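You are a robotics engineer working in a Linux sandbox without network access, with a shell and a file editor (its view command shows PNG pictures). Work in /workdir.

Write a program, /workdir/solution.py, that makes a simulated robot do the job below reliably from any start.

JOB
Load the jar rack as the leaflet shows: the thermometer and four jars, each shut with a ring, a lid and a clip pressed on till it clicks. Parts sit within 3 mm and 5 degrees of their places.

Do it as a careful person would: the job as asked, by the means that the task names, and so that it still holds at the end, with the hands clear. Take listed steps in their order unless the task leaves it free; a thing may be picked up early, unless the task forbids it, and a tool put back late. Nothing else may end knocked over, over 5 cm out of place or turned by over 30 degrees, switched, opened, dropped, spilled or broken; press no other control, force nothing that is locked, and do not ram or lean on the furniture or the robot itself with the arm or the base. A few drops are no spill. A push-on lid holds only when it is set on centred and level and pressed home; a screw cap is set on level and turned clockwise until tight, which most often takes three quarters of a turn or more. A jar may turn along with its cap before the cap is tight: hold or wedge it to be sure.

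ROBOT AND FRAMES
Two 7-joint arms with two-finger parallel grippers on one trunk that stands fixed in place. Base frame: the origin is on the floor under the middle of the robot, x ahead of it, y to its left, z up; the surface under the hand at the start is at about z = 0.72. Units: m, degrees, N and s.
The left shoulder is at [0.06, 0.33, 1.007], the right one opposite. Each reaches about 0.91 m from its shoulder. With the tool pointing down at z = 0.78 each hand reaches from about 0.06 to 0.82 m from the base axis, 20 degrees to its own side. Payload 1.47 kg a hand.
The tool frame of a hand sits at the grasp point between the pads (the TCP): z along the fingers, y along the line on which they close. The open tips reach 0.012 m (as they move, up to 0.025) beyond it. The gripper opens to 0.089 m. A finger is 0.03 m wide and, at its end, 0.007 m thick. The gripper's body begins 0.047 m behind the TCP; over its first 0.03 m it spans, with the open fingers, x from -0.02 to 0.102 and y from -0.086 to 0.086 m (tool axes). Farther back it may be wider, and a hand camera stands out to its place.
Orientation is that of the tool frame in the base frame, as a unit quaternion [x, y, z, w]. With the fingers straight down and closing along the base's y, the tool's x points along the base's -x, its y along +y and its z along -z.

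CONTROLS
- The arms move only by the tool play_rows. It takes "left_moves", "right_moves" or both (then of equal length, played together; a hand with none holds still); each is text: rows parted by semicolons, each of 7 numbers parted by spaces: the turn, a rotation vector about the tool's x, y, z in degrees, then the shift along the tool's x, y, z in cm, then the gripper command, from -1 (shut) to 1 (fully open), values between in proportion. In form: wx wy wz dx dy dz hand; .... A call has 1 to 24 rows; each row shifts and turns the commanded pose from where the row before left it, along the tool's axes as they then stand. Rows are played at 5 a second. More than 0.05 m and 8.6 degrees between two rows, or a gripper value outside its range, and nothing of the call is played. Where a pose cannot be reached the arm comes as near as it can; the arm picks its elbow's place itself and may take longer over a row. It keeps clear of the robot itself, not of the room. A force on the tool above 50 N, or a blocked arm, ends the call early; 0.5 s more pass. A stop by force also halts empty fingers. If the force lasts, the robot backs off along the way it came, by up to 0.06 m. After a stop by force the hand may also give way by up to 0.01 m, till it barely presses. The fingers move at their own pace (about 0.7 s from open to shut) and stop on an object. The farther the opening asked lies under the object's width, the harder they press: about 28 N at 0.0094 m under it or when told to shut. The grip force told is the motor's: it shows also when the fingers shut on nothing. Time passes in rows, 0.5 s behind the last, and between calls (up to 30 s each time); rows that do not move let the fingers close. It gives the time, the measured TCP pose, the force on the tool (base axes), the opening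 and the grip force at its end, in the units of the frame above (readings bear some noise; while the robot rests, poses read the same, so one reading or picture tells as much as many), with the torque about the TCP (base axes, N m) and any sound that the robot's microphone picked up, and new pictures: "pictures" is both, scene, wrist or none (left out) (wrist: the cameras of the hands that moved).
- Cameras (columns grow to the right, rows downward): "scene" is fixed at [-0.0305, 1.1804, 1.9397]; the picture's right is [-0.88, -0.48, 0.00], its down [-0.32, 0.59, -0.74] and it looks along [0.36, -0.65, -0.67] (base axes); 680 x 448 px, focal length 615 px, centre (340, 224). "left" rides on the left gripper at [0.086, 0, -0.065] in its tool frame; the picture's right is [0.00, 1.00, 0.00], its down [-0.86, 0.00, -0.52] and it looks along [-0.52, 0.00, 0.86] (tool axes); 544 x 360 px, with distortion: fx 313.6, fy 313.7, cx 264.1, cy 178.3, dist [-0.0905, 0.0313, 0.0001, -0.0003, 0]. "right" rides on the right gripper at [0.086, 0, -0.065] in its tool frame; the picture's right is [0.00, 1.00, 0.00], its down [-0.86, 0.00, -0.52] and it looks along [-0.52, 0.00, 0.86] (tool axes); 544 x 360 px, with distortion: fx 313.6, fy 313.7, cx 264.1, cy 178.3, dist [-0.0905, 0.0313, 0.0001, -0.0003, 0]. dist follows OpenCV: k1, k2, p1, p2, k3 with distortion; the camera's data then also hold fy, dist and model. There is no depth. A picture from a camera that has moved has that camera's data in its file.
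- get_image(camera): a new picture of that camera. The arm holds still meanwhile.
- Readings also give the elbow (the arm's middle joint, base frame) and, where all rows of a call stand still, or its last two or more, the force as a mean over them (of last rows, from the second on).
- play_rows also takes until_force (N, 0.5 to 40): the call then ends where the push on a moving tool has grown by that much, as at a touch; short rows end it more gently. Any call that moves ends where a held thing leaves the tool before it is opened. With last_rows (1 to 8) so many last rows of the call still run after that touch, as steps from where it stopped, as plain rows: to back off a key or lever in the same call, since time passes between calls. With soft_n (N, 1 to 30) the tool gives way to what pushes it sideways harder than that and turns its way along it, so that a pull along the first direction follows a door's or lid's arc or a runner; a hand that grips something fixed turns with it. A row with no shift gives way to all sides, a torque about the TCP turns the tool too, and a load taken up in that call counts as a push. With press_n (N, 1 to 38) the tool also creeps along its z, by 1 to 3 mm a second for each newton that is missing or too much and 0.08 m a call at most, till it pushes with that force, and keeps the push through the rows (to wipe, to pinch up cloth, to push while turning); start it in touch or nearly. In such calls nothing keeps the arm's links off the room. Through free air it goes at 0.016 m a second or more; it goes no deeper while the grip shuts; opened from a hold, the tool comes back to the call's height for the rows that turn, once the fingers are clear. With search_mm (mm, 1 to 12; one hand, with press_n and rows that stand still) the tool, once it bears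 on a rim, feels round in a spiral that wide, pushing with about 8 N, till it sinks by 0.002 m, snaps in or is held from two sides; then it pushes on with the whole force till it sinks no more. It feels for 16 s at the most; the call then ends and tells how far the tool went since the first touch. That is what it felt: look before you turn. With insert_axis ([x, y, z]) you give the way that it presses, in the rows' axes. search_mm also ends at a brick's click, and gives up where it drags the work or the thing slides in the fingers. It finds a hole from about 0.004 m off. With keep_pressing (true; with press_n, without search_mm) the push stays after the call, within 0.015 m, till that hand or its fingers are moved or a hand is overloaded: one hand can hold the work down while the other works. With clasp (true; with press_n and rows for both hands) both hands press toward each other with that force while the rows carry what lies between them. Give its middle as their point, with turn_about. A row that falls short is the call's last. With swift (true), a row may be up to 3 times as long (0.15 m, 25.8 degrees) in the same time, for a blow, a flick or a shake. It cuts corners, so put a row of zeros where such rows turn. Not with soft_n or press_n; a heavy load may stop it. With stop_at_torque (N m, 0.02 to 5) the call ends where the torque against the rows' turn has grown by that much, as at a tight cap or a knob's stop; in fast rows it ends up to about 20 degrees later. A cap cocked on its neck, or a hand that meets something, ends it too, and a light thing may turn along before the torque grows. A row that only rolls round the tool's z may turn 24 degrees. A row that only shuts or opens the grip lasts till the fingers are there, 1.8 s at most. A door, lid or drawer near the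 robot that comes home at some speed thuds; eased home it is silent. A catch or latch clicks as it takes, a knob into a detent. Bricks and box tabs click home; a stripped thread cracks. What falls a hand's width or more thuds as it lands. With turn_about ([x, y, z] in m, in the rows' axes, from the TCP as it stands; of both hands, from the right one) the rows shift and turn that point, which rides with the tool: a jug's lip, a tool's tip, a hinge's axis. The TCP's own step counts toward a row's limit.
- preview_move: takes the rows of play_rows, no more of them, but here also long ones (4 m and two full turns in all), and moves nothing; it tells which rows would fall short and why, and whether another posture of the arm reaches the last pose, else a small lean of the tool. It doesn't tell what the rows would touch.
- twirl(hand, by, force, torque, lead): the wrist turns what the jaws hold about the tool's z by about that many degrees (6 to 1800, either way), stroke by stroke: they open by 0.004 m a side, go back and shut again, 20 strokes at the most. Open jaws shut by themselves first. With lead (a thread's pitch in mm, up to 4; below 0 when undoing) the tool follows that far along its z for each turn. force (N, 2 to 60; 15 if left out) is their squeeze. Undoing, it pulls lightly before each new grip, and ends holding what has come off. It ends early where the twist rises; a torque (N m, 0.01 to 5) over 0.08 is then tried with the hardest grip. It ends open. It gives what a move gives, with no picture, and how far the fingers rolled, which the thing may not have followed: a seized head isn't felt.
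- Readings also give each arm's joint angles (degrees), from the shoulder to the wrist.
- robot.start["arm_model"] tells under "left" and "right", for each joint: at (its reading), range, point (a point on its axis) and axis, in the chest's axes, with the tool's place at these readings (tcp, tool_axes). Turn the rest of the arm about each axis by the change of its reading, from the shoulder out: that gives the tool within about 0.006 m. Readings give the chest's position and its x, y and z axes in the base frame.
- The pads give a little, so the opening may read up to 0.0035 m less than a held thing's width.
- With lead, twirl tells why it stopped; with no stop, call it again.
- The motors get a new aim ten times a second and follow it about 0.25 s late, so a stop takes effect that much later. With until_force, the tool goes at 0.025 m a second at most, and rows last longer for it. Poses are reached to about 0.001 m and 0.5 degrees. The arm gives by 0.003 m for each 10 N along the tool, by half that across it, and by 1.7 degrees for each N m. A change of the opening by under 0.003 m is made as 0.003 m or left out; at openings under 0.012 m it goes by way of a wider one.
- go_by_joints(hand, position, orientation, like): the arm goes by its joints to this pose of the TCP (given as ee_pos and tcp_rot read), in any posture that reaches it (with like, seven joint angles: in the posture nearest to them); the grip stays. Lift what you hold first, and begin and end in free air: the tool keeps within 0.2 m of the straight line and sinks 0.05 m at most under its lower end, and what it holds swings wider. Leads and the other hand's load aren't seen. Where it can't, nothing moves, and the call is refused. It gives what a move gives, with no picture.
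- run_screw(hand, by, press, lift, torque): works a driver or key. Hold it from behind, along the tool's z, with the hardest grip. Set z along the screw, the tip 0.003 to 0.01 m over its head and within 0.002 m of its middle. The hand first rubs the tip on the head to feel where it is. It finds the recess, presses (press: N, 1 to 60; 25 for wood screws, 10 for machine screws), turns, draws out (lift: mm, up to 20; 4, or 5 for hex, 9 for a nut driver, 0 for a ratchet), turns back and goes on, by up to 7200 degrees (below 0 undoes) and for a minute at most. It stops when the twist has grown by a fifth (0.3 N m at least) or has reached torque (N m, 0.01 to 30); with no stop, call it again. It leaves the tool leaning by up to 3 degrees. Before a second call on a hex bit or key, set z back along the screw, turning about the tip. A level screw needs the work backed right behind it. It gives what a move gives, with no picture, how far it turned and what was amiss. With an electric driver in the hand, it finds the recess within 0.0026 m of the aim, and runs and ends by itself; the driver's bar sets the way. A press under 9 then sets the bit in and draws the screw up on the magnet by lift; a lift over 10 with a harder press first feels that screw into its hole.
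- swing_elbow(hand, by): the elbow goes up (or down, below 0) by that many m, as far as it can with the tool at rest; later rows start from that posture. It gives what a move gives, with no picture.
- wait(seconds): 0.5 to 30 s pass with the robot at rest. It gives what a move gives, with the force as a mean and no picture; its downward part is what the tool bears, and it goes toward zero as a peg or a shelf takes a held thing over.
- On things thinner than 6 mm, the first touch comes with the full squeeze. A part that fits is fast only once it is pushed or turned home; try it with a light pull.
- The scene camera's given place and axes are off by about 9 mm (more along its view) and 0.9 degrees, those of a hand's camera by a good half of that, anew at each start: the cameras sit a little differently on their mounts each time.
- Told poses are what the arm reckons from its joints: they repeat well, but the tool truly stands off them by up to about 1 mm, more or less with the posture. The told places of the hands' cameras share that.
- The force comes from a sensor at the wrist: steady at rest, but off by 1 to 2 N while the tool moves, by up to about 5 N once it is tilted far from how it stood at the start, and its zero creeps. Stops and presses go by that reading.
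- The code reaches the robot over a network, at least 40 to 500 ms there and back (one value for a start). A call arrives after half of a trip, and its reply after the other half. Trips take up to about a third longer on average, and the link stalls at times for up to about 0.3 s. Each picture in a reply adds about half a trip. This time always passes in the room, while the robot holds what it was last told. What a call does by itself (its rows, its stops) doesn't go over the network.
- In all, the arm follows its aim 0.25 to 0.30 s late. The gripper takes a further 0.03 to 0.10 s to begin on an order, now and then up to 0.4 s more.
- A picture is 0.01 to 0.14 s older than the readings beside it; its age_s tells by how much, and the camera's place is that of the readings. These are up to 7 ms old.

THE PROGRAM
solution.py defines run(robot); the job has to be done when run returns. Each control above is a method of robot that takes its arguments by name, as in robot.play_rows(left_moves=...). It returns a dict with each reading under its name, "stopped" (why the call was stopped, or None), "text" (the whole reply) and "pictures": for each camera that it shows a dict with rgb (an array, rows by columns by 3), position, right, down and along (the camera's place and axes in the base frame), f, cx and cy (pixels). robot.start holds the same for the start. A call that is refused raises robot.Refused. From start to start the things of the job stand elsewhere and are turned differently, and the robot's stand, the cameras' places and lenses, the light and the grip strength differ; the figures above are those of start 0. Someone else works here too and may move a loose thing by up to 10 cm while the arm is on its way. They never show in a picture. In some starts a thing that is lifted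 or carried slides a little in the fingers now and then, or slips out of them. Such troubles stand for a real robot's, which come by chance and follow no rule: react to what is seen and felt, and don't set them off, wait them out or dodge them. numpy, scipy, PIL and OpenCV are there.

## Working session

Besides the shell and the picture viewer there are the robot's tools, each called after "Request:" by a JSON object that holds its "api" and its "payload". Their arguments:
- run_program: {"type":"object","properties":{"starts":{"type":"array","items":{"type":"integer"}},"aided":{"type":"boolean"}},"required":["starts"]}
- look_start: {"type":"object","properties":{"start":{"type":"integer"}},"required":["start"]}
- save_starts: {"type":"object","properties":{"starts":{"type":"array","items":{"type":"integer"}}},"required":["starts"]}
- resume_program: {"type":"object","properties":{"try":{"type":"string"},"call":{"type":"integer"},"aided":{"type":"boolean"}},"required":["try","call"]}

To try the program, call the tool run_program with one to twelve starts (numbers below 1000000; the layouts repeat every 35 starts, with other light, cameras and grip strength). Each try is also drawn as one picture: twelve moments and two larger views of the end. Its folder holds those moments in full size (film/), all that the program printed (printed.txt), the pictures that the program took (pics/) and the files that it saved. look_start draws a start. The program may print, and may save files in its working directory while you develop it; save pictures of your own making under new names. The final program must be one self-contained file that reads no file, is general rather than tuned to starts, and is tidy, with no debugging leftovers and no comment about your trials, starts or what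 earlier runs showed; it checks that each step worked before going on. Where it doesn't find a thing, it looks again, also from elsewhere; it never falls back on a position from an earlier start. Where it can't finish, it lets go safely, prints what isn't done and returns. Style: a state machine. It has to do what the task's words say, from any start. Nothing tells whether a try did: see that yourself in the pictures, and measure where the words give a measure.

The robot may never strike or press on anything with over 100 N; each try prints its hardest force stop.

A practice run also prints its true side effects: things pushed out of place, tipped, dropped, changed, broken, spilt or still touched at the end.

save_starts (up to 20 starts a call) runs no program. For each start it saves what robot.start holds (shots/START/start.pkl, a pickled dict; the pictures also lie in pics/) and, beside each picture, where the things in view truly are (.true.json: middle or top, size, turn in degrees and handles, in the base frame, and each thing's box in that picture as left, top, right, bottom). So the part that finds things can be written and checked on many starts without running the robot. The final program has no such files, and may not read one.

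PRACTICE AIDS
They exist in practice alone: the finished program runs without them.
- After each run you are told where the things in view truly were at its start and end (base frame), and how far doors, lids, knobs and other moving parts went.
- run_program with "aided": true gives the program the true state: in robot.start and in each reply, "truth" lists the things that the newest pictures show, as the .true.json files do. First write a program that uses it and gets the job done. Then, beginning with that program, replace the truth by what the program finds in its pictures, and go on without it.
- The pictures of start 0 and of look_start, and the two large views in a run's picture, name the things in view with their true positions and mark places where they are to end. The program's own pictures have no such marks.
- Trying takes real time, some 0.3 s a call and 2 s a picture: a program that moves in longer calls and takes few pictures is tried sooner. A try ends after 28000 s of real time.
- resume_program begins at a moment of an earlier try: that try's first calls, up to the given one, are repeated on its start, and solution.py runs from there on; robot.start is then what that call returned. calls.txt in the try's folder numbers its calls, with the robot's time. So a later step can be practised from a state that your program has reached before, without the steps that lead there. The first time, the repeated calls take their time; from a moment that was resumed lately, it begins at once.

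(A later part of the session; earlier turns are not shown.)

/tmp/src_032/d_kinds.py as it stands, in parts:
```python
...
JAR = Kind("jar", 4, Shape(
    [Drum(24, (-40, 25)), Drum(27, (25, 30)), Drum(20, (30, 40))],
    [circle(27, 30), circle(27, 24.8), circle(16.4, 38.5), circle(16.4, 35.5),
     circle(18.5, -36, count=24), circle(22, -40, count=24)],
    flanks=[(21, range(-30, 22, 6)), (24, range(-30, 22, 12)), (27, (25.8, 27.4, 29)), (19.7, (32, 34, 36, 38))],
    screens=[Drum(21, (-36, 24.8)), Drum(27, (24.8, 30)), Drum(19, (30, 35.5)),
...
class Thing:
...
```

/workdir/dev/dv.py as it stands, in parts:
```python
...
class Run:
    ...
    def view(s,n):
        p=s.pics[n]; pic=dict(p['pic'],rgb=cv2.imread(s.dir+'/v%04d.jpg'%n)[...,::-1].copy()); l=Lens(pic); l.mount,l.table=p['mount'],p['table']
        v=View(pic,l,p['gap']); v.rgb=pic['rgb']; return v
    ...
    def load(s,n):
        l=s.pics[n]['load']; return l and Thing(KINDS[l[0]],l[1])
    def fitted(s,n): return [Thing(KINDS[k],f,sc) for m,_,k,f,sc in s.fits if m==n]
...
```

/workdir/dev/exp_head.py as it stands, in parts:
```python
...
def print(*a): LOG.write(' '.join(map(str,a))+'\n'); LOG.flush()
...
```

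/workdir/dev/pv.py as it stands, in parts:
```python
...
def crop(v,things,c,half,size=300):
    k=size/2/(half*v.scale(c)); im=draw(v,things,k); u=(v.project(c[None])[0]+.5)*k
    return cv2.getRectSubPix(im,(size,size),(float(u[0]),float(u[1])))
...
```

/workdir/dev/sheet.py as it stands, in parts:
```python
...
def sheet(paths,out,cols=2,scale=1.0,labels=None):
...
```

```bash
cd /workdir; n=$(grep -n "did not go home" runs/032_start101/log.txt | cut -d: -f1); dev/ll 032_start101 $((n-42)) $((n+16)) | grep -v "look "; n=$(grep -n "no light grip" runs/032_start101/log.txt | cut -d: -f1); dev/ll 032_start101 $((n-24)) $((n+3))| grep -v "look "
```

```text
 #115 [428.4 355.7 759.] F [-0.1 -0.3 -0.6] gap 68.0/68.00 0.20N 
 left -1.4 
 #116 [429. 355.3 759.4] F [0.6 -0.6 -0.6] gap 49.5/38.50 27.50N 
CARRY #117
 jar 0.34 (549.1 112.0 836.5) t0.3
 jar 0.40 (553.5 108.5 840.1) t9.0
 jar 0.31 (555.6 105.7 833.9) t39.5
 load [-8.7 0.1 16.1] change [-7.2 0.1 0.5] [0.4 -9.2 -0.4]
 rack 0.21 (583.3 60.8 720.0) t0.0 y78.2
 jar 0.32 (549.3 111.4 835.1) t0.1
 jar 0.33 (546.9 112.7 836.4) t4.6
 jar 0.30 (552.3 108.3 827.9) t46.2
 load [-8.7 0.1 16.3] change [-0. 0. 0.2] [-0.1 0. 0.1]
 rack 0.28 (583.3 60.7 720.0) t0.0 y78.1
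PUT #121
 #122 [537.5 122.6 842.4] F [0. -1.1 -2.1] gap 49.5/38.50 26.90N 
 #123 [538.1 123.4 798.9] F [0.7 -1.2 0.] gap 49.5/38.50 27.00N !touch
 left 22.6 touch
 #124 [538.3 122.3 798.8] F [0.9 -2.4 4.1] gap 49.5/38.50 27.20N 
 #125 [538.3 122.3 798.8] F [0.4 -2.3 6.2] gap 49.5/38.50 26.90N 
 #126 [538.7 122.3 798.7] F [-0.2 -3.2 9.] gap 49.3/38.50 26.90N 
 #127 [538.2 121. 798.6] F [2.3 -0.6 -0.8] gap 49.3/38.50 26.40N 
CARRY #128
 #129 [536.5 122.1 845.] F [0.5 -0.9 -2.] gap 49.3/38.50 26.90N 
 jar 0.33 (548.3 111.3 837.6) t0.2
 jar 0.35 (548.9 110.9 837.3) t1.2
 jar 0.31 (551.9 108.5 830.5) t48.8
 load [-8.7 0.1 16.1] change [0. -0. -0.2] [0.1 0.1 -0.1]
 rack 0.27 (583.3 60.6 720.0) t0.0 y78.2
PUT #130
 #131 [537.4 123. 845.9] F [0.4 -0.9 -2.] gap 49.3/38.50 26.60N 
 #132 [538.6 122.7 798.4] F [0.6 -0.8 -0.2] gap 49.3/38.50 26.80N !touch
 left 20.9 touch
 #133 [538.4 122.3 798.4] F [1.2 -2.1 3.2] gap 49.3/38.50 27.10N 
 #134 [538.6 122.8 798.4] F [0.6 -1.4 5.6] gap 49.3/38.50 26.50N 
 #135 [539.1 123.1 798.3] F [-0.3 -2.7 8.3] gap 49.3/38.50 26.40N 
 #136 [540.1 121.5 796.4] F [0.8 -3.7 9.4] gap 48.0/38.50 23.50N 
 #137 [539.6 120.8 795.9] F [2.4 -1.1 -0.9] gap 47.3/38.50 27.80N 
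 #138 [539.9 120.7 795.5] F [2.4 -2. 0.6] gap 47.3/38.50 27.90N !touch
 TROUBLE the jar did not go home
RECOVER #139
 jar 0.27 (550.6 110.8 859.6) t1.2
 jar 0.29 (550.1 111.7 859.9) t3.1
 jar 0.26 (555.6 106.2 852.6) t48.1
 load [-9.5 -0. 13.9] change [-0.8 -0.1 -2.1] [-0.5 0.5 0.4]
 #143 [437.3 360.6 832.9] F [0. -0.1 -2.9] gap 47.3/38.50 27.70N 
 #144 [431. 361. 764.2] F [-0.2 0.1 -0.6] gap 47.3/38.50 27.30N !touch
 left 1.6 touch
INSPECT #147
 find_parts jar 0.46 (426.6 372.8 745.8) t87.3
CARRY #242
 ring 0.64 (533.4 27.3 872.8) t0.3
 ring 0.64 (533.4 27.3 872.8) t0.4
 ring 0.64 (533.4 27.3 872.8) t0.4
 load [-0.3 0. 20.3] change [-0.3 0. 0.3] [-0.1 0.1 0.]
 rack 0.38 (583.6 60.2 720.0) t0.0 y77.3
 jar 0.66 (532.2 27.6 769.0) t0.0
PUT #244
 #245 [532.6 27.8 894.2] F [-0.7 -0.5 0.2] gap 53.9/53.40 1.20N 
 #246 [532.1 28.1 825.5] F [-0.9 -0.3 0.2] gap 53.9/53.40 0.80N 
 left -0.1 
VERIFY #249
 ring 0.60 (531.9 27.5 800.5) t0.0
 ring 0.66 (532.0 28.7 798.3) t1.5
 MOVE ring 0.74 (534.8 424.8 740.5) t0.0 left hold 0 0>0 seat 3 [551.5 111.4 800.5] t0 held [-0. 0. 20.]
GRASP #251
 ring 0.69 (536.7 424.5 740.5) t0.0
 #256 [536.8 424.9 761.7] F [-0.6 -0.3 0.1] gap 73.7/74.00 0.10N 
 left 0.4 
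 #257 [537.5 424.8 762.8] F [-0.6 0.1 2.5] gap 52.4/52.00 1.80N 
 TROUBLE no light grip on the ring
RECOVER #284
INSPECT #287
```

```bash
cd /workdir; dev/lg 032_start101 100 135 | grep -E "look|MOVE|jar 0" | head -12; dev/r <<'E'
r=Run('032_start101'); ims=[]
for n in [n for n in r.pics if 108<=n<=141]:
    v=r.view(n); f=[t for t in r.fitted(n) if t.kind is JAR]; l=r.load(n)
    t=Thing(JAR,v.tool@l.frame) if l else f[0]
    ims.append(crop(v,[t],t.place,.07,400)); print(n,np.round(v.tool[:3,2],2))
sheet(ims,'out/a.png',4)
E
```

```text
 #101 look left [-45 0 28 142 30 49 -129]
 jar 0.28 (427.8 362.5 818.2) t87.3
 jar 0.26 (427.5 362.7 815.2) t86.3
 jar 0.28 (428.3 361.5 817.1) t85.2
 #108 look left [-44 0 27 142 29 49 -129]
 jar 0.31 (429.4 363.4 745.8) t87.3
 jar 0.43 (428.1 364.7 744.3) t87.5
 MOVE jar 0.43 (428.1 364.7 745.8) t87.3 right hold 1 37>-50 seat 3 [550.4 111.7 769.] t0 held [-1.5 0. 15.6]
 #112 look right [49 54 16 75 18 21 -48]
 jar 0.40 (427.5 364.9 745.8) t87.3
 #119 look right [65 54 -10 68 -42 74 -63]
 jar 0.34 (549.1 112.0 836.5) t0.3
108 [-0.  -0.4 -0.9]
112 [ 0.   0.6 -0.8]
119 [ 0.6 -0.5 -0.7]
121 [ 0.5 -0.4 -0.8]
130 [ 0.5 -0.4 -0.8]
140 [ 0.5 -0.4 -0.8]
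```

View /workdir/out/a.png

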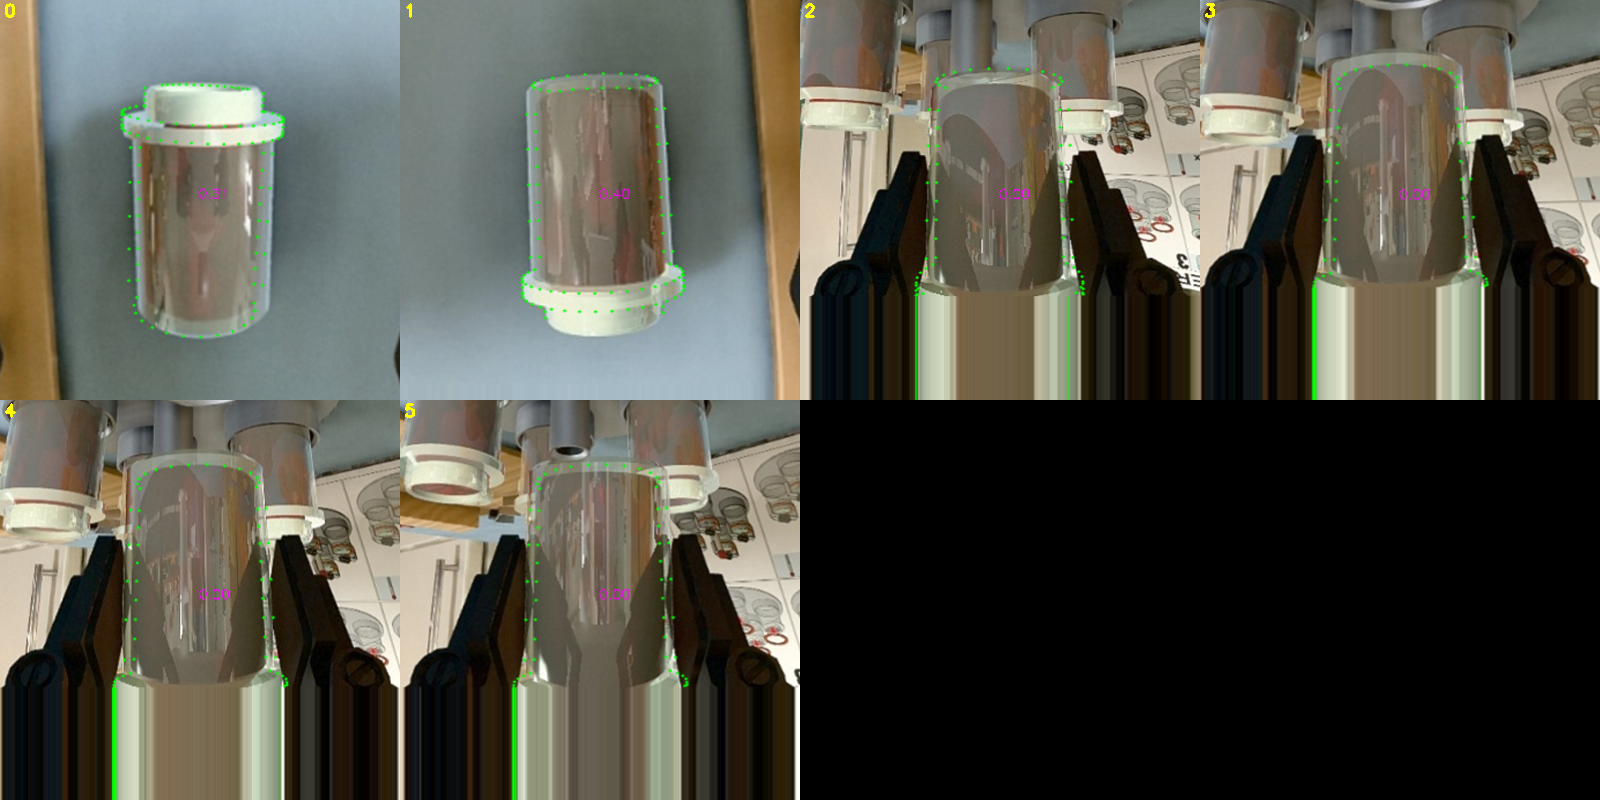

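```bash
cd /workdir; dev/ll 032_start48 376 402 | grep -v "look "; echo ...; dev/ll 032_start48 403 620 | grep -v "look \|^INSPECT\|F \[.*gap [0-9.]*/[0-9.]* [0-9.]*N $" | head -110
```

```text
 #271 [642.8 -295.9 776.7] F [0.2 0.1 -0.3] gap 59.9/50.80 22.50N 
CARRY #272
 #274 [706.8 28.2 906.9] F [0.1 0.4 -0.5] gap 59.9/50.80 22.60N 
 clip 0.70 (703.6 27.7 880.8) t0.6 y94.6
 clip 0.70 (703.6 27.8 880.9) t0.8 y94.5
 clip 0.70 (703.6 27.7 880.9) t0.8 y94.6
 load [11.1 0.3 22.9] change [0.1 0.3 -1.1] [-0.6 -0. 0.4]
 rack 0.36 (658.3 67.7 720.0) t0.0 y94.0
 lid 0.44 (704.2 29.1 809.7) t0.0
PUT #275
 #276 [707.4 29.5 906.7] F [-0.1 0.3 -0.4] gap 59.9/50.80 22.70N 
 #277 [707.1 30. 834.8] F [0.2 0.3 0.2] gap 59.9/50.80 22.40N !touch
 left -2.1 touch
 #278 [707.2 30. 834.7] F [0. 0.3 4.2] gap 59.9/50.80 22.80N 
 #279 [707.8 30.1 834.7] F [-1.4 -0.6 8.7] gap 59.9/50.80 22.50N 
 #280 [708.1 30.3 834.6] F [-1.7 -0.9 12.9] gap 59.9/50.80 22.00N 
 #281 [708.1 30.2 834.5] F [-1.4 -0.6 16.7] gap 59.9/50.80 22.60N 
 #282 [708.5 30.7 834.2] F [-1.6 -0.9 20.4] gap 59.9/50.80 23.20N 
 #283 [708. 30.8 827.1] F [-0.2 -0.1 17.8] gap 59.9/50.80 22.80N 
VERIFY #287
 clip 0.50 (703.6 29.7 811.0) t0.0 y96.1
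 clip 0.65 (705.3 29.7 807.8) t2.8 y94.9
 TROUBLE the clip does not lie as it should
RECOVER #289
...
 find_parts clip 0.47 (705.3 29.7 808.7) t0.3 y94.2
 refit clip 0.51 (707.2 29.4 809.5) t6.6 y95.2
 clip 0.52 (705.8 29.5 811.0) t0.0 y94.3
 clip 0.63 (705.3 29.7 808.7) t0.1 y94.2
PRESS_HOME #293
 clip 0.54 (706.7 29.8 811.0) t0.0 y95.0
 #299 [708.1 26.5 860.3] F [0.1 -0.1 0.7] gap 0.0/0.00 22.10N !touch
 left 0.0 touch
 #305 [708.1 25.7 858.8] F [-4.2 2.3 25.4] gap 0.0/0.00 22.00N heard: snap
 MOVE clip 0.58 (692.6 -295.8 750.6) t0.4 y-90.4 right hold 0 0>0 seat None [464. 100.5 741.] t0 held [-0. 0. 37.9]
GRASP #308
 clip 0.66 (692.9 -295.8 750.6) t0.4 y89.6
 left 0.0 
CARRY #316
 clip 0.65 (465.9 99.2 809.8) t0.2 y149.2
 clip 0.64 (465.7 99.1 809.8) t1.2 y149.6
 clip 0.65 (465.6 99.0 809.8) t1.2 y149.8
 load [0.3 0.2 38.1] change [0.3 0.2 0.2] [-0.1 0.7 0.3]
PUT #318
 #320 [464.9 101.5 778.] F [0.5 0.3 0.3] gap 12.1/2.50 26.00N !touch
 left -1.4 touch
VERIFY #323
 clip 0.60 (464.8 100.7 741.0) t0.0 y150.1
 clip 0.69 (464.3 100.8 738.9) t1.9 y150.3
 MOVE clip 0.69 (464.3 100.8 741.0) t0.0 y150.1 left hold 0 -10>-10 seat 2 [699.8 114.2 811.] t0 held [2.6 0. 35.7]
GRASP #325
 clip 0.58 (466.6 101.5 741.0) t0.0 y150.4
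 left -0.4 
CARRY #333
 clip 0.54 (699.5 112.1 876.7) t1.4 y-85.9
 clip 0.51 (699.5 115.5 875.8) t10.2 y-85.7
 clip 0.50 (699.3 114.7 875.0) t11.4 y-86.4
 load [1.2 0.5 38.8] change [-1.4 0.5 3.1] [-0.9 0.7 -0.5]
 rack 0.45 (659.4 68.5 720.0) t0.0 y94.8
 lid 0.46 (699.9 115.5 809.7) t0.0
PUT #335
 #337 [699.5 120.8 848.4] F [0.1 0. 0.5] gap 12.1/2.50 26.20N !touch
 left -1.7 touch
 #343 [699.2 120.7 846.3] F [-4.2 0.5 24.7] gap 12.1/2.50 25.80N heard: snap
VERIFY #347
 clip 0.59 (698.3 118.5 811.0) t0.0 y-85.5
 clip 0.58 (698.8 116.9 809.3) t1.9 y-84.9
 MOVE clip 0.79 (659.8 -224.0 735.0) t90.0 y-35.5 right hold 2 0>0 seat None [470. -19.5 726.] t90 held [-4. 15. 22.9]
GRASP #349
 clip 0.02 (660.1 -231.0 735.0) t90.0 y-44.6
 TROUBLE the clip is not where it was
RECOVER #352
 find_parts clip 0.68 (702.7 -191.7 735.0) t90.0 y-31.6
 find_parts clip 0.36 (800.3 -104.4 732.0) t101.0 y-93.9
 find_parts clip 0.28 (694.3 -203.0 753.4) t176.5 y-31.3
 find_parts clip 0.71 (702.9 -191.2 735.0) t90.0 y-31.9
 refit clip 0.71 (702.9 -191.2 735.0) t90.0 y-31.8
 MOVE clip 0.71 (702.9 -191.2 735.0) t90.0 y-31.8 right hold 1 30>-60 seat 3 [617. 108. 811.] t0 held [-10.6 0. 19.2]
GRASP #360
 clip 0.62 (702.8 -191.3 735.0) t90.0 y-31.7
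 left -0.1 
CARRY #367
 clip 0.64 (617.2 107.7 881.2) t0.8 y94.8
 clip 0.69 (617.0 107.7 881.1) t2.5 y94.4
 clip 0.69 (617.0 107.7 881.0) t2.6 y94.5
 load [-10.9 0.1 20.6] change [-0.3 0.1 1.3] [0.1 -0.6 -0.1]
 rack 0.19 (653.0 69.5 720.0) t0.0 y96.5
 lid 0.18 (621.0 109.3 809.7) t0.0
PUT #369
 #371 [598.9 107.7 808.1] F [0.3 0.4 0.7] gap 59.9/50.80 22.80N !touch
 left -5.0 touch
VERIFY #381
 clip 0.30 (612.7 111.5 811.0) t0.0 y87.2
 clip 0.49 (617.2 112.0 807.4) t7.0 y83.1
 TROUBLE the clip does not lie as it should
RECOVER #383
 find_parts clip 0.48 (623.5 109.9 806.2) t17.1 y97.1
 refit clip 0.48 (623.5 109.9 806.3) t17.2 y97.1
 clip 0.29 (627.5 112.5 811.0) t0.0 y94.6
 clip 0.41 (625.2 109.1 809.4) t13.9 y98.8
 MOVE clip 0.48 (623.5 109.9 806.3) t17.2 y97.1 left hold 1 -7>10 seat 1 [620.3 22.3 811.] t0 held [0.5 -0. 20.8]
GRASP #387
 clip 0.53 (623.7 110.9 806.3) t17.2 y97.3
 left -5.4 
CARRY #396
 clip 0.66 (619.4 24.6 879.9) t1.4 y94.6
 clip 0.67 (619.1 24.6 879.0) t3.1 y95.0
 clip 0.68 (619.1 24.6 878.9) t3.3 y94.9
 load [1.1 -0.1 20.1] change [0.6 -0.1 -0.7] [0.5 0.2 0.3]
 rack 0.51 (659.2 68.9 720.0) t0.0 y94.9
 lid 0.49 (620.0 22.3 809.7) t0.0
PUT #398
 #400 [615.9 22.1 830.6] F [0. -0.1 0.5] gap 59.9/50.80 23.10N !touch
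 left -0.6 touch
 #404 [616.1 21. 828.9] F [-4.6 2.5 17.6] gap 59.9/50.80 23.70N heard: snap
VERIFY #408
 clip 0.48 (620.4 22.2 811.0) t0.0 y95.3
 clip 0.60 (619.0 21.8 807.8) t0.6 y95.8
 MOVE clip 0.76 (482.3 -325.0 730.1) t89.6 y-132.6 right hold 1 -10>0 seat None [470. -19.5 726.] t90 held [1. 0. 20.7]
GRASP #410
 clip 0.73 (482.3 -325.1 730.1) t89.6 y-132.5
 left -0.2 
CARRY #418
 clip 0.64 (469.0 -18.6 794.8) t89.5 y59.9
 clip 0.66 (468.9 -18.6 794.5) t87.3 y59.8
 clip 0.64 (468.7 -18.5 794.5) t86.2 y60.2
 load [1.9 0.1 20.8] change [0.9 0.1 0.1] [-0. -0.2 0.]
PUT #421
 #423 [472.6 -20.7 746.5] F [0.1 0.4 -0.4] gap 60.5/50.80 23.40N !touch
 left -0.7 touch
VERIFY #426
 clip 0.63 (469.3 -19.3 726.0) t90.0 y59.9
 clip 0.67 (469.7 -19.6 725.0) t89.3 y59.8
 MOVE clip 0.63 (469.3 -19.3 726.0) t90.0 y59.9 right hold 1 50>-40 seat 3 [620.8 109.5 811.] t0 held [-9.9 -0. 21.5]
GRASP #428
```

```bash
cd /workdir; ls runs/032_start48 | grep -v "^v0"; F="look \|^INSPECT\|^PUT\|^GRASP\|^CARRY\|^RECOVER\|F \[.*gap [0-9.]*/[0-9.]* [0-9.]*N $"; echo == 48; dev/ll 032_start48 590 640 | grep -v "$F" | head -32; echo == 49; dev/ll 032_start49 270 290 | grep -v "look\|^INSPECT"; dev/ll 032_start49 425 500 | grep -v "$F" | head -40
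```

```text
calls.txt
dev.pkl
film
film.png
log.txt
pics
printed.txt
solution.py
== 48
 clip 0.60 (470.2 -19.6 726.0) t90.0 y-120.1
 left -0.1 
 clip 0.61 (618.5 109.5 880.1) t1.1 y-85.2
 clip 0.70 (618.0 109.5 880.4) t5.0 y-84.9
 clip 0.70 (617.9 109.5 880.4) t4.9 y-85.0
 load [-9.9 -0. 21.5] change [0. -0. 0.1] [0.3 -0.5 -0.1]
 rack 0.13 (655.8 67.1 720.0) t0.0 y97.3
 lid 0.37 (611.0 108.6 809.7) t0.0
 TROUBLE the lid is not to be seen on its seat
 clip 0.61 (618.5 109.5 880.1) t1.6 y-84.9
 clip 0.70 (617.9 109.4 880.4) t4.9 y-85.2
 clip 0.71 (617.9 109.4 880.4) t4.9 y-85.1
 load [-9.9 -0. 21.5] change [-0. 0. -0.] [0.2 -0.5 -0.]
 #442 [480.8 -25.2 747.1] F [0.3 0.3 0.2] gap 59.9/50.80 22.80N !touch
 left -0.5 touch
 find_parts lid 0.43 (612.7 109.3 808.6) t0.6
 refit lid 0.44 (612.7 109.3 808.6) t0.6
 lid 0.55 (612.8 109.2 809.7) t0.0
 lid 0.57 (612.7 109.3 808.6) t0.6
 find_parts clip 0.66 (470.6 -20.3 726.0) t90.0 y59.9
 find_parts clip 0.61 (471.2 -20.3 726.0) t90.0 y60.0
 refit clip 0.61 (471.2 -20.3 726.0) t90.0 y60.0
 MOVE clip 0.61 (471.2 -20.3 726.0) t90.0 y60.0 right hold 1 -30>60 seat 3 [612.8 109.2 811.] t0 held [10.6 0. 19.2]
 clip 0.49 (471.8 -21.2 726.0) t90.0 y-120.1
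 left -0.6 
== 49
VERIFY #202
 lid 0.49 (584.6 89.3 809.7) t0.0
 lid 0.51 (584.7 89.3 809.7) t0.8
 MOVE lid 0.54 (577.6 -123.1 737.0) t0.0 right hold 0 0>0 seat 3 [499.1 104.4 809.7] t0 held [-0. 0. 17.3]
GRASP #204
 lid 0.46 (576.6 -121.6 737.0) t0.0
 #210 [576.7 -121.8 759.6] F [0.2 0.4 0.9] gap 73.9/74.00 0.40N !touch
 left 4.4 touch
 TROUBLE the fingers met something on their way down to the lid
RECOVER #210
 find_parts lid 0.49 (534.0 -168.7 737.0) t0.0
 MOVE clip 0.65 (499.3 -272.4 735.0) t90.0 y-126.2 right hold 1 30>-60 seat 3 [499.6 103.5 811.] t0 held [-6.6 -0. 22.2]
 clip 0.54 (500.2 -273.2 735.0) t90.0 y53.3
 left -0.4 
 clip 0.55 (498.1 104.8 878.9) t0.4 y-99.5
 clip 0.54 (498.3 104.8 879.0) t0.3 y-99.6
 clip 0.54 (498.7 104.8 879.2) t1.2 y-99.1
 load [-6. -0.1 22.4] change [0.6 -0.1 0.2] [0.1 0.1 -0.1]
 rack 0.12 (536.3 53.9 720.0) t0.0 y80.2
 lid 0.35 (502.6 104.2 809.7) t0.0
 #325 [481.9 107.1 815.6] F [0. 0. 0.3] gap 60.0/50.80 23.40N !touch
 left -1.8 touch
VERIFY #333
 clip 0.41 (494.9 105.1 811.0) t0.0 y-94.5
 clip 0.56 (504.7 104.0 809.2) t0.8 y-99.1
PRESS_HOME #335
 clip 0.37 (504.7 104.4 811.0) t0.0 y-99.5
 #341 [504.7 104.2 855.4] F [0.5 -0.1 1.2] gap 0.0/0.00 22.60N !touch
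 left -2.4 touch
 TROUBLE the clip did not click
 MOVE clip 0.56 (504.7 104.0 811.0) t0.0 y-94.5 left hold 0 0>0 seat 0 [568.7 3.2 811.] t0 held [-0. 0. 33.9]
 clip 0.46 (503.4 101.6 811.0) t0.0 y80.6
 left -0.3 
 clip 0.56 (567.9 4.0 875.3) t1.2 y80.6
 clip 0.51 (567.8 3.4 879.7) t2.6 y80.5
 clip 0.34 (564.8 -11.4 871.8) t41.1 y80.0
 load [-1.5 -0.1 37.6] change [-1.5 -0.1 3.7] [-0.7 1. -0.1]
 rack 0.33 (534.5 53.3 720.0) t0.0 y80.4
 lid 0.42 (569.5 3.0 809.7) t0.0
 #365 [569.4 1.8 848.8] F [-1.2 0.1 1.] gap 11.9/2.50 25.50N !touch
 left -0.5 touch
 #368 [570.2 1.3 847.2] F [-4.1 2.6 15.1] gap 11.9/2.50 26.10N heard: snap
VERIFY #372
 clip 0.63 (570.2 2.1 811.0) t0.0 y79.9
 clip 0.65 (570.3 2.6 809.9) t1.0 y80.0
 MOVE clip 0.58 (746.9 -292.5 735.0) t90.0 y-175.6 right hold 2 0>0 seat None [554. -145.5 735.] t90 held [-0. 15. 22.9]
```

```bash
cd /workdir; F="look \|^INSPECT\|^PUT\|^GRASP\|^CARRY\|^RECOVER\|F \[.*gap [0-9.]*/[0-9.]* [0-9.]*N $"; echo == 54; dev/ll 032_start54 500 706 | grep -v "$F" | cut -c1-120 | awk '!/^ clip 0/ || !(p ~ /^ clip 0/) {print} {p=$0}'; echo == 101; dev/ll 032_start101 645 690 | grep -v "$F"| awk '!/^ clip 0/ || !(p ~ /^ clip 0/) {print} {p=$0}'
```

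```text
== 54
 MOVE clip 0.72 (777.6 -216.8 735.0) t90.0 y-83.7 right hold 1 10>10 seat None [500. 100.5 726.] t90 held [-7. 0. 20.2]
 clip 0.63 (777.9 -216.4 735.0) t90.0 y-84.1
 left -0.7 
 #394 [688.9 -96.7 827.1] F [0.3 0.1 -0.1] gap 50.4/50.80 0.00N !the held thing left the tool; stopped in row 6 (right h
 TROUBLE the clip slipped out of the fingers
 find_parts clip 0.60 (769.5 -152.6 750.2) t180.0 y103.7
 find_parts clip 0.66 (769.7 -152.5 750.2) t180.0 y103.4
 refit clip 0.66 (769.7 -152.5 750.2) t180.0 y103.5
 MOVE clip 0.66 (769.7 -152.5 750.2) t180.0 y103.5 right hold 1 60>-30 seat None [500. -19.5 726.] t90 held [5.4 0. 22.2
 clip 0.45 (769.6 -153.3 750.2) t180.0 y-76.6
 left 0.7 
 #413 [712.1 -101.1 845.4] F [0.5 0.6 0.1] gap 50.4/50.80 0.00N !the held thing left the tool; stopped in row 4 (right h
 TROUBLE the clip slipped out of the fingers
 find_parts clip 0.65 (791.6 -134.3 735.0) t90.0 y-71.9
 find_parts clip 0.26 (804.6 -111.6 738.7) t111.5 y-161.8
 find_parts clip 0.67 (792.0 -134.5 735.0) t90.0 y-72.1
 find_parts clip 0.26 (779.0 -139.2 749.8) t173.4 y106.3
 refit clip 0.68 (792.0 -134.5 735.0) t90.0 y-72.1
 MOVE clip 0.68 (792.0 -134.5 735.0) t90.0 y-72.1 right hold 1 30>-60 seat 1 [653.4 14. 811.] t0 held [-10.6 -0. 19.2]
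 clip 0.63 (792.2 -134.2 735.0) t90.0 y107.8
 left -0.1 
 clip 0.55 (654.6 14.6 881.6) t0.4 y-91.7
 load [-11.2 -0. 19.7] change [-0.6 -0. 0.4] [0.4 -0.4 -0.1]
 rack 0.13 (694.2 59.5 720.0) t0.0 y89.8
 lid 0.30 (648.6 13.7 809.7) t0.0
 clip 0.59 (649.3 14.7 881.0) t1.1 y-91.7
 load [-11.7 0.1 20.] change [-0.5 0.1 0.3] [0.1 -0.4 -0.2]
 rack 0.14 (694.6 57.9 720.0) t0.0 y91.1
 lid 0.30 (648.0 15.2 809.7) t0.0
 #438 [625.8 15.2 807.4] F [0.7 1. 1.3] gap 60.4/50.80 23.60N !touch
 left -4.2 touch
VERIFY #447
 clip 0.30 (647.4 15.8 811.0) t0.0 y-101.5
 TROUBLE the clip does not lie as it should
 find_parts clip 0.45 (650.7 16.4 807.3) t0.5 y-91.6
 refit clip 0.45 (650.6 16.4 807.4) t0.6 y-91.6
 clip 0.48 (651.3 16.2 811.0) t0.0 y88.7
 MOVE clip 0.45 (650.6 16.4 807.4) t0.6 y-91.6 left hold 0 -1>0 seat 3 [656.8 100.9 811.] t0 held [-0. 0. 37.9]
 clip 0.57 (652.0 15.1 807.4) t0.6 y88.2
 left -0.8 
 clip 0.58 (656.5 101.4 879.9) t0.8 y-92.0
 load [0.7 0.1 37.8] change [0.7 0.1 -0.2] [0.1 0.5 0.]
 rack 0.53 (698.1 55.4 720.0) t0.0 y88.3
 lid 0.34 (656.7 100.6 809.7) t0.0
 #466 [656.7 100.1 848.3] F [0.4 0.1 0.5] gap 12.0/2.50 25.90N !touch
 left -1.3 touch
 #470 [656.6 99.5 846.8] F [-3. 2. 17.5] gap 12.0/2.50 25.80N heard: snap
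VERIFY #474
 clip 0.57 (656.3 101.7 811.0) t0.0 y-91.7
 MOVE clip 0.67 (807.3 -314.4 731.9) t101.0 y47.9 right hold 1 31>40 seat None [500. -19.5 726.] t90 held [-9.7 -0. 20.7
 clip 0.64 (807.5 -314.4 731.9) t101.0 y47.9
 left -5.0 
 clip 0.72 (497.8 -17.7 796.1) t91.1 y-149.4
 load [-9.1 -0. 20.9] change [0.6 -0. 0.2] [0.2 -0.6 -0.3]
 #490 [503.3 -26.9 747.] F [0.8 -0.9 -1.] gap 60.4/50.80 23.20N !touch
 left -0.8 touch
VERIFY #493
 clip 0.59 (499.4 -20.3 726.0) t90.0 y-149.7
 MOVE clip 0.59 (499.4 -20.3 726.0) t90.0 y-149.7 right hold 1 60>-30 seat 1 [648.9 14.9 811.] t0 held [-13.5 0. 16.2]
 clip 0.58 (499.7 -20.2 726.0) t90.0 y-149.7
 left -0.7 
 clip 0.65 (648.7 15.3 879.6) t0.5 y88.1
 load [-13.6 -0.1 16.9] change [-0.1 -0.1 0.8] [0.4 0. 0.]
 rack 0.32 (694.7 57.4 720.0) t0.0 y87.7
 lid 0.50 (651.7 16.3 809.7) t0.0
 TROUBLE the lid is not to be seen on its seat
 clip 0.65 (648.6 15.2 879.6) t0.6 y88.1
 load [-13.8 -0.1 17.1] change [-0.2 0. 0.2] [0.1 0. 0.1]
 #513 [496.5 -13.5 746.5] F [1.2 1.4 2.] gap 60.0/50.80 22.80N !touch
 left -0.1 touch
 find_parts lid 0.42 (653.8 15.9 809.1) t0.1
 refit lid 0.41 (653.8 15.9 809.1) t0.1
 lid 0.55 (653.8 16.0 809.7) t0.0
 lid 0.55 (653.8 15.9 809.1) t0.2
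 find_parts clip 0.59 (500.9 -19.5 726.0) t90.0 y-150.0
 find_parts clip 0.66 (500.3 -19.8 726.0) t90.0 y-149.9
 refit clip 0.66 (500.3 -19.8 726.0) t90.0 y-149.9
 MOVE clip 0.66 (500.3 -19.8 726.0) t90.0 y-149.9 right hold 1 -40>50 seat 1 [653.8 16. 811.] t0 held [14.3 0. 16.8]
 clip 0.50 (499.4 -19.2 726.0) t90.0 y30.6
 left -0.0 
 #535 [499. -20.3 799.8] F [0.8 1. 0.9] gap 50.8/50.80 0.10N !the held thing left the tool; stopped in row 5 (right hand
 TROUBLE the clip slipped out of the fingers
== 101
 MOVE clip 0.79 (755.5 -270.0 735.0) t90.0 y-64.3 right hold 1 30>-60 seat 1 [532.5 27.5 811.] t0 held [-10.6 -0. 19.2]
 clip 0.61 (755.7 -269.3 735.0) t90.0 y115.6
 left -0.3 
 clip 0.61 (533.6 27.3 880.3) t0.6 y-102.0
 load [-11. 0. 19.5] change [-0.4 0. 0.3] [0.3 -0.3 -0.3]
 rack 0.13 (581.7 62.1 720.0) t0.0 y78.2
 lid 0.33 (528.8 27.4 809.7) t0.0
 #524 [506.5 32. 808.9] F [1.3 -1.5 -0.1] gap 60.5/50.80 23.20N !touch
 left -3.6 touch
VERIFY #533
 clip 0.41 (521.6 32.1 811.0) t0.0 y-115.1
 TROUBLE the clip does not lie as it should
 find_parts clip 0.57 (529.5 29.0 807.9) t0.7 y77.6
 refit clip 0.56 (529.5 29.1 807.5) t1.0 y77.5
 clip 0.47 (530.1 29.0 811.0) t0.0 y77.4
 MOVE clip 0.56 (529.5 29.1 807.5) t1.0 y77.5 right hold 0 1>0 seat 3 [552.3 111.8 811.] t0 held [-0. 0. 37.9]
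 clip 0.60 (529.8 29.3 807.5) t1.0 y-101.5
 left 0.6 
```

```bash
cd /workdir; wc -l src/*.py; cat src/a_base.py
```

```text
   117 src/a_base.py
   167 src/b_arm.py
   294 src/c_view.py
   168 src/d_kinds.py
   372 src/e_find.py
   334 src/f_plan.py
   642 src/g_job.py
  2094 total
"""Loads the jar rack as its leaflet shows: jars, rings, lids, clips, thermometer.

The hand cameras find the parts by fitting edge models, a height map keeps the
hands clear of everything else, and a state machine takes one part at a time to
its seat and checks it there. Units are metres, radians and newtons.
"""
from contextlib import suppress
from dataclasses import dataclass
from functools import cache, cached_property, partial
from itertools import product
from operator import attrgetter

import cv2
import numpy as np
from scipy import ndimage
from scipy.linalg import block_diag, eigh
from scipy.spatial.transform import Rotation

X, Y, Z = np.eye(3)
DEG = np.pi / 180


def dot(a, b):
    return np.einsum("...i,...i", a, b)


def unit(v):
    return v / np.maximum(np.sqrt(dot(v, v)), 1e-12)[..., None]


def ramp(value, off, on):
    return np.clip((value - off) / (on - off), 0, 1)


def turn(axis, angle):
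    """Rotation matrices about an axis; the angle may be an array."""
    vectors = np.asarray(angle, float)[..., None] * axis
    return Rotation.from_rotvec(vectors.reshape(-1, 3)).as_matrix().reshape(vectors.shape + (3,))


def rotvec(rot):
    return Rotation.from_matrix(rot.reshape(-1, 3, 3)).as_rotvec().reshape(rot.shape[:-1])


def wrapped(angle):
    return (angle + np.pi) % (2 * np.pi) - np.pi


def spin_of(rot):
    """The part of a rotation that is about z."""
    return np.arctan2(rot[..., 1, 0] - rot[..., 0, 1], rot[..., 0, 0] + rot[..., 1, 1])


def aligning(a, b):
    """The least rotation that takes direction a to direction b."""
    axis = np.cross(a, b)
    return turn(unit(axis), np.arctan2(np.linalg.norm(axis), a @ b))


def pose(rot, pos):
    """Homogeneous transforms from (stacks of) rotations and positions."""
    rot, pos = np.asarray(rot, float), np.asarray(pos, float)
    out = np.zeros(np.broadcast_shapes(rot.shape[:-2], pos.shape[:-1]) + (4, 4))
    out[..., :3, :3], out[..., :3, 3], out[..., 3, 3] = rot, pos, 1
    return out


def apply(frame, points):
    return points @ np.swapaxes(frame[..., :3, :3], -1, -2) + frame[..., None, :3, 3]


def shifted(frame, by):
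    return pose(frame[..., :3, :3], place_of(frame) + by)


def place_of(frame):
    return frame[..., :3, 3]


def tilt_of(frame):
    return np.arccos(np.clip(frame[..., 2, 2], -1, 1))


def angle_between(a, b):
    return np.linalg.norm(rotvec(a[:3, :3].T @ b[:3, :3]))


def apart(a, b):
    """Horizontal distance between points."""
    return np.linalg.norm(np.asarray(a)[..., :2] - np.asarray(b)[..., :2], axis=-1)


def grid(*axes):
    return np.stack(np.meshgrid(*axes, indexing="ij"), -1).reshape(-1, len(axes))


def around(reach, step):
    count = round(reach / step)
    return np.arange(-count, count + 1) * step


def spaced(low, high, step):
    return np.linspace(low, high, 1 + int(np.ceil((high - low) / step)))


def motion(step):
    """Transforms from rows of a shift and a rotation vector."""
    return pose(turn(step[..., 3:], 1.0), step[..., :3])


class Trouble(Exception):
    """A step did not work out; the state machine looks again and goes on."""


class OutOfReach(Trouble):
    """An arm came to the end of its reach or of a joint."""
```

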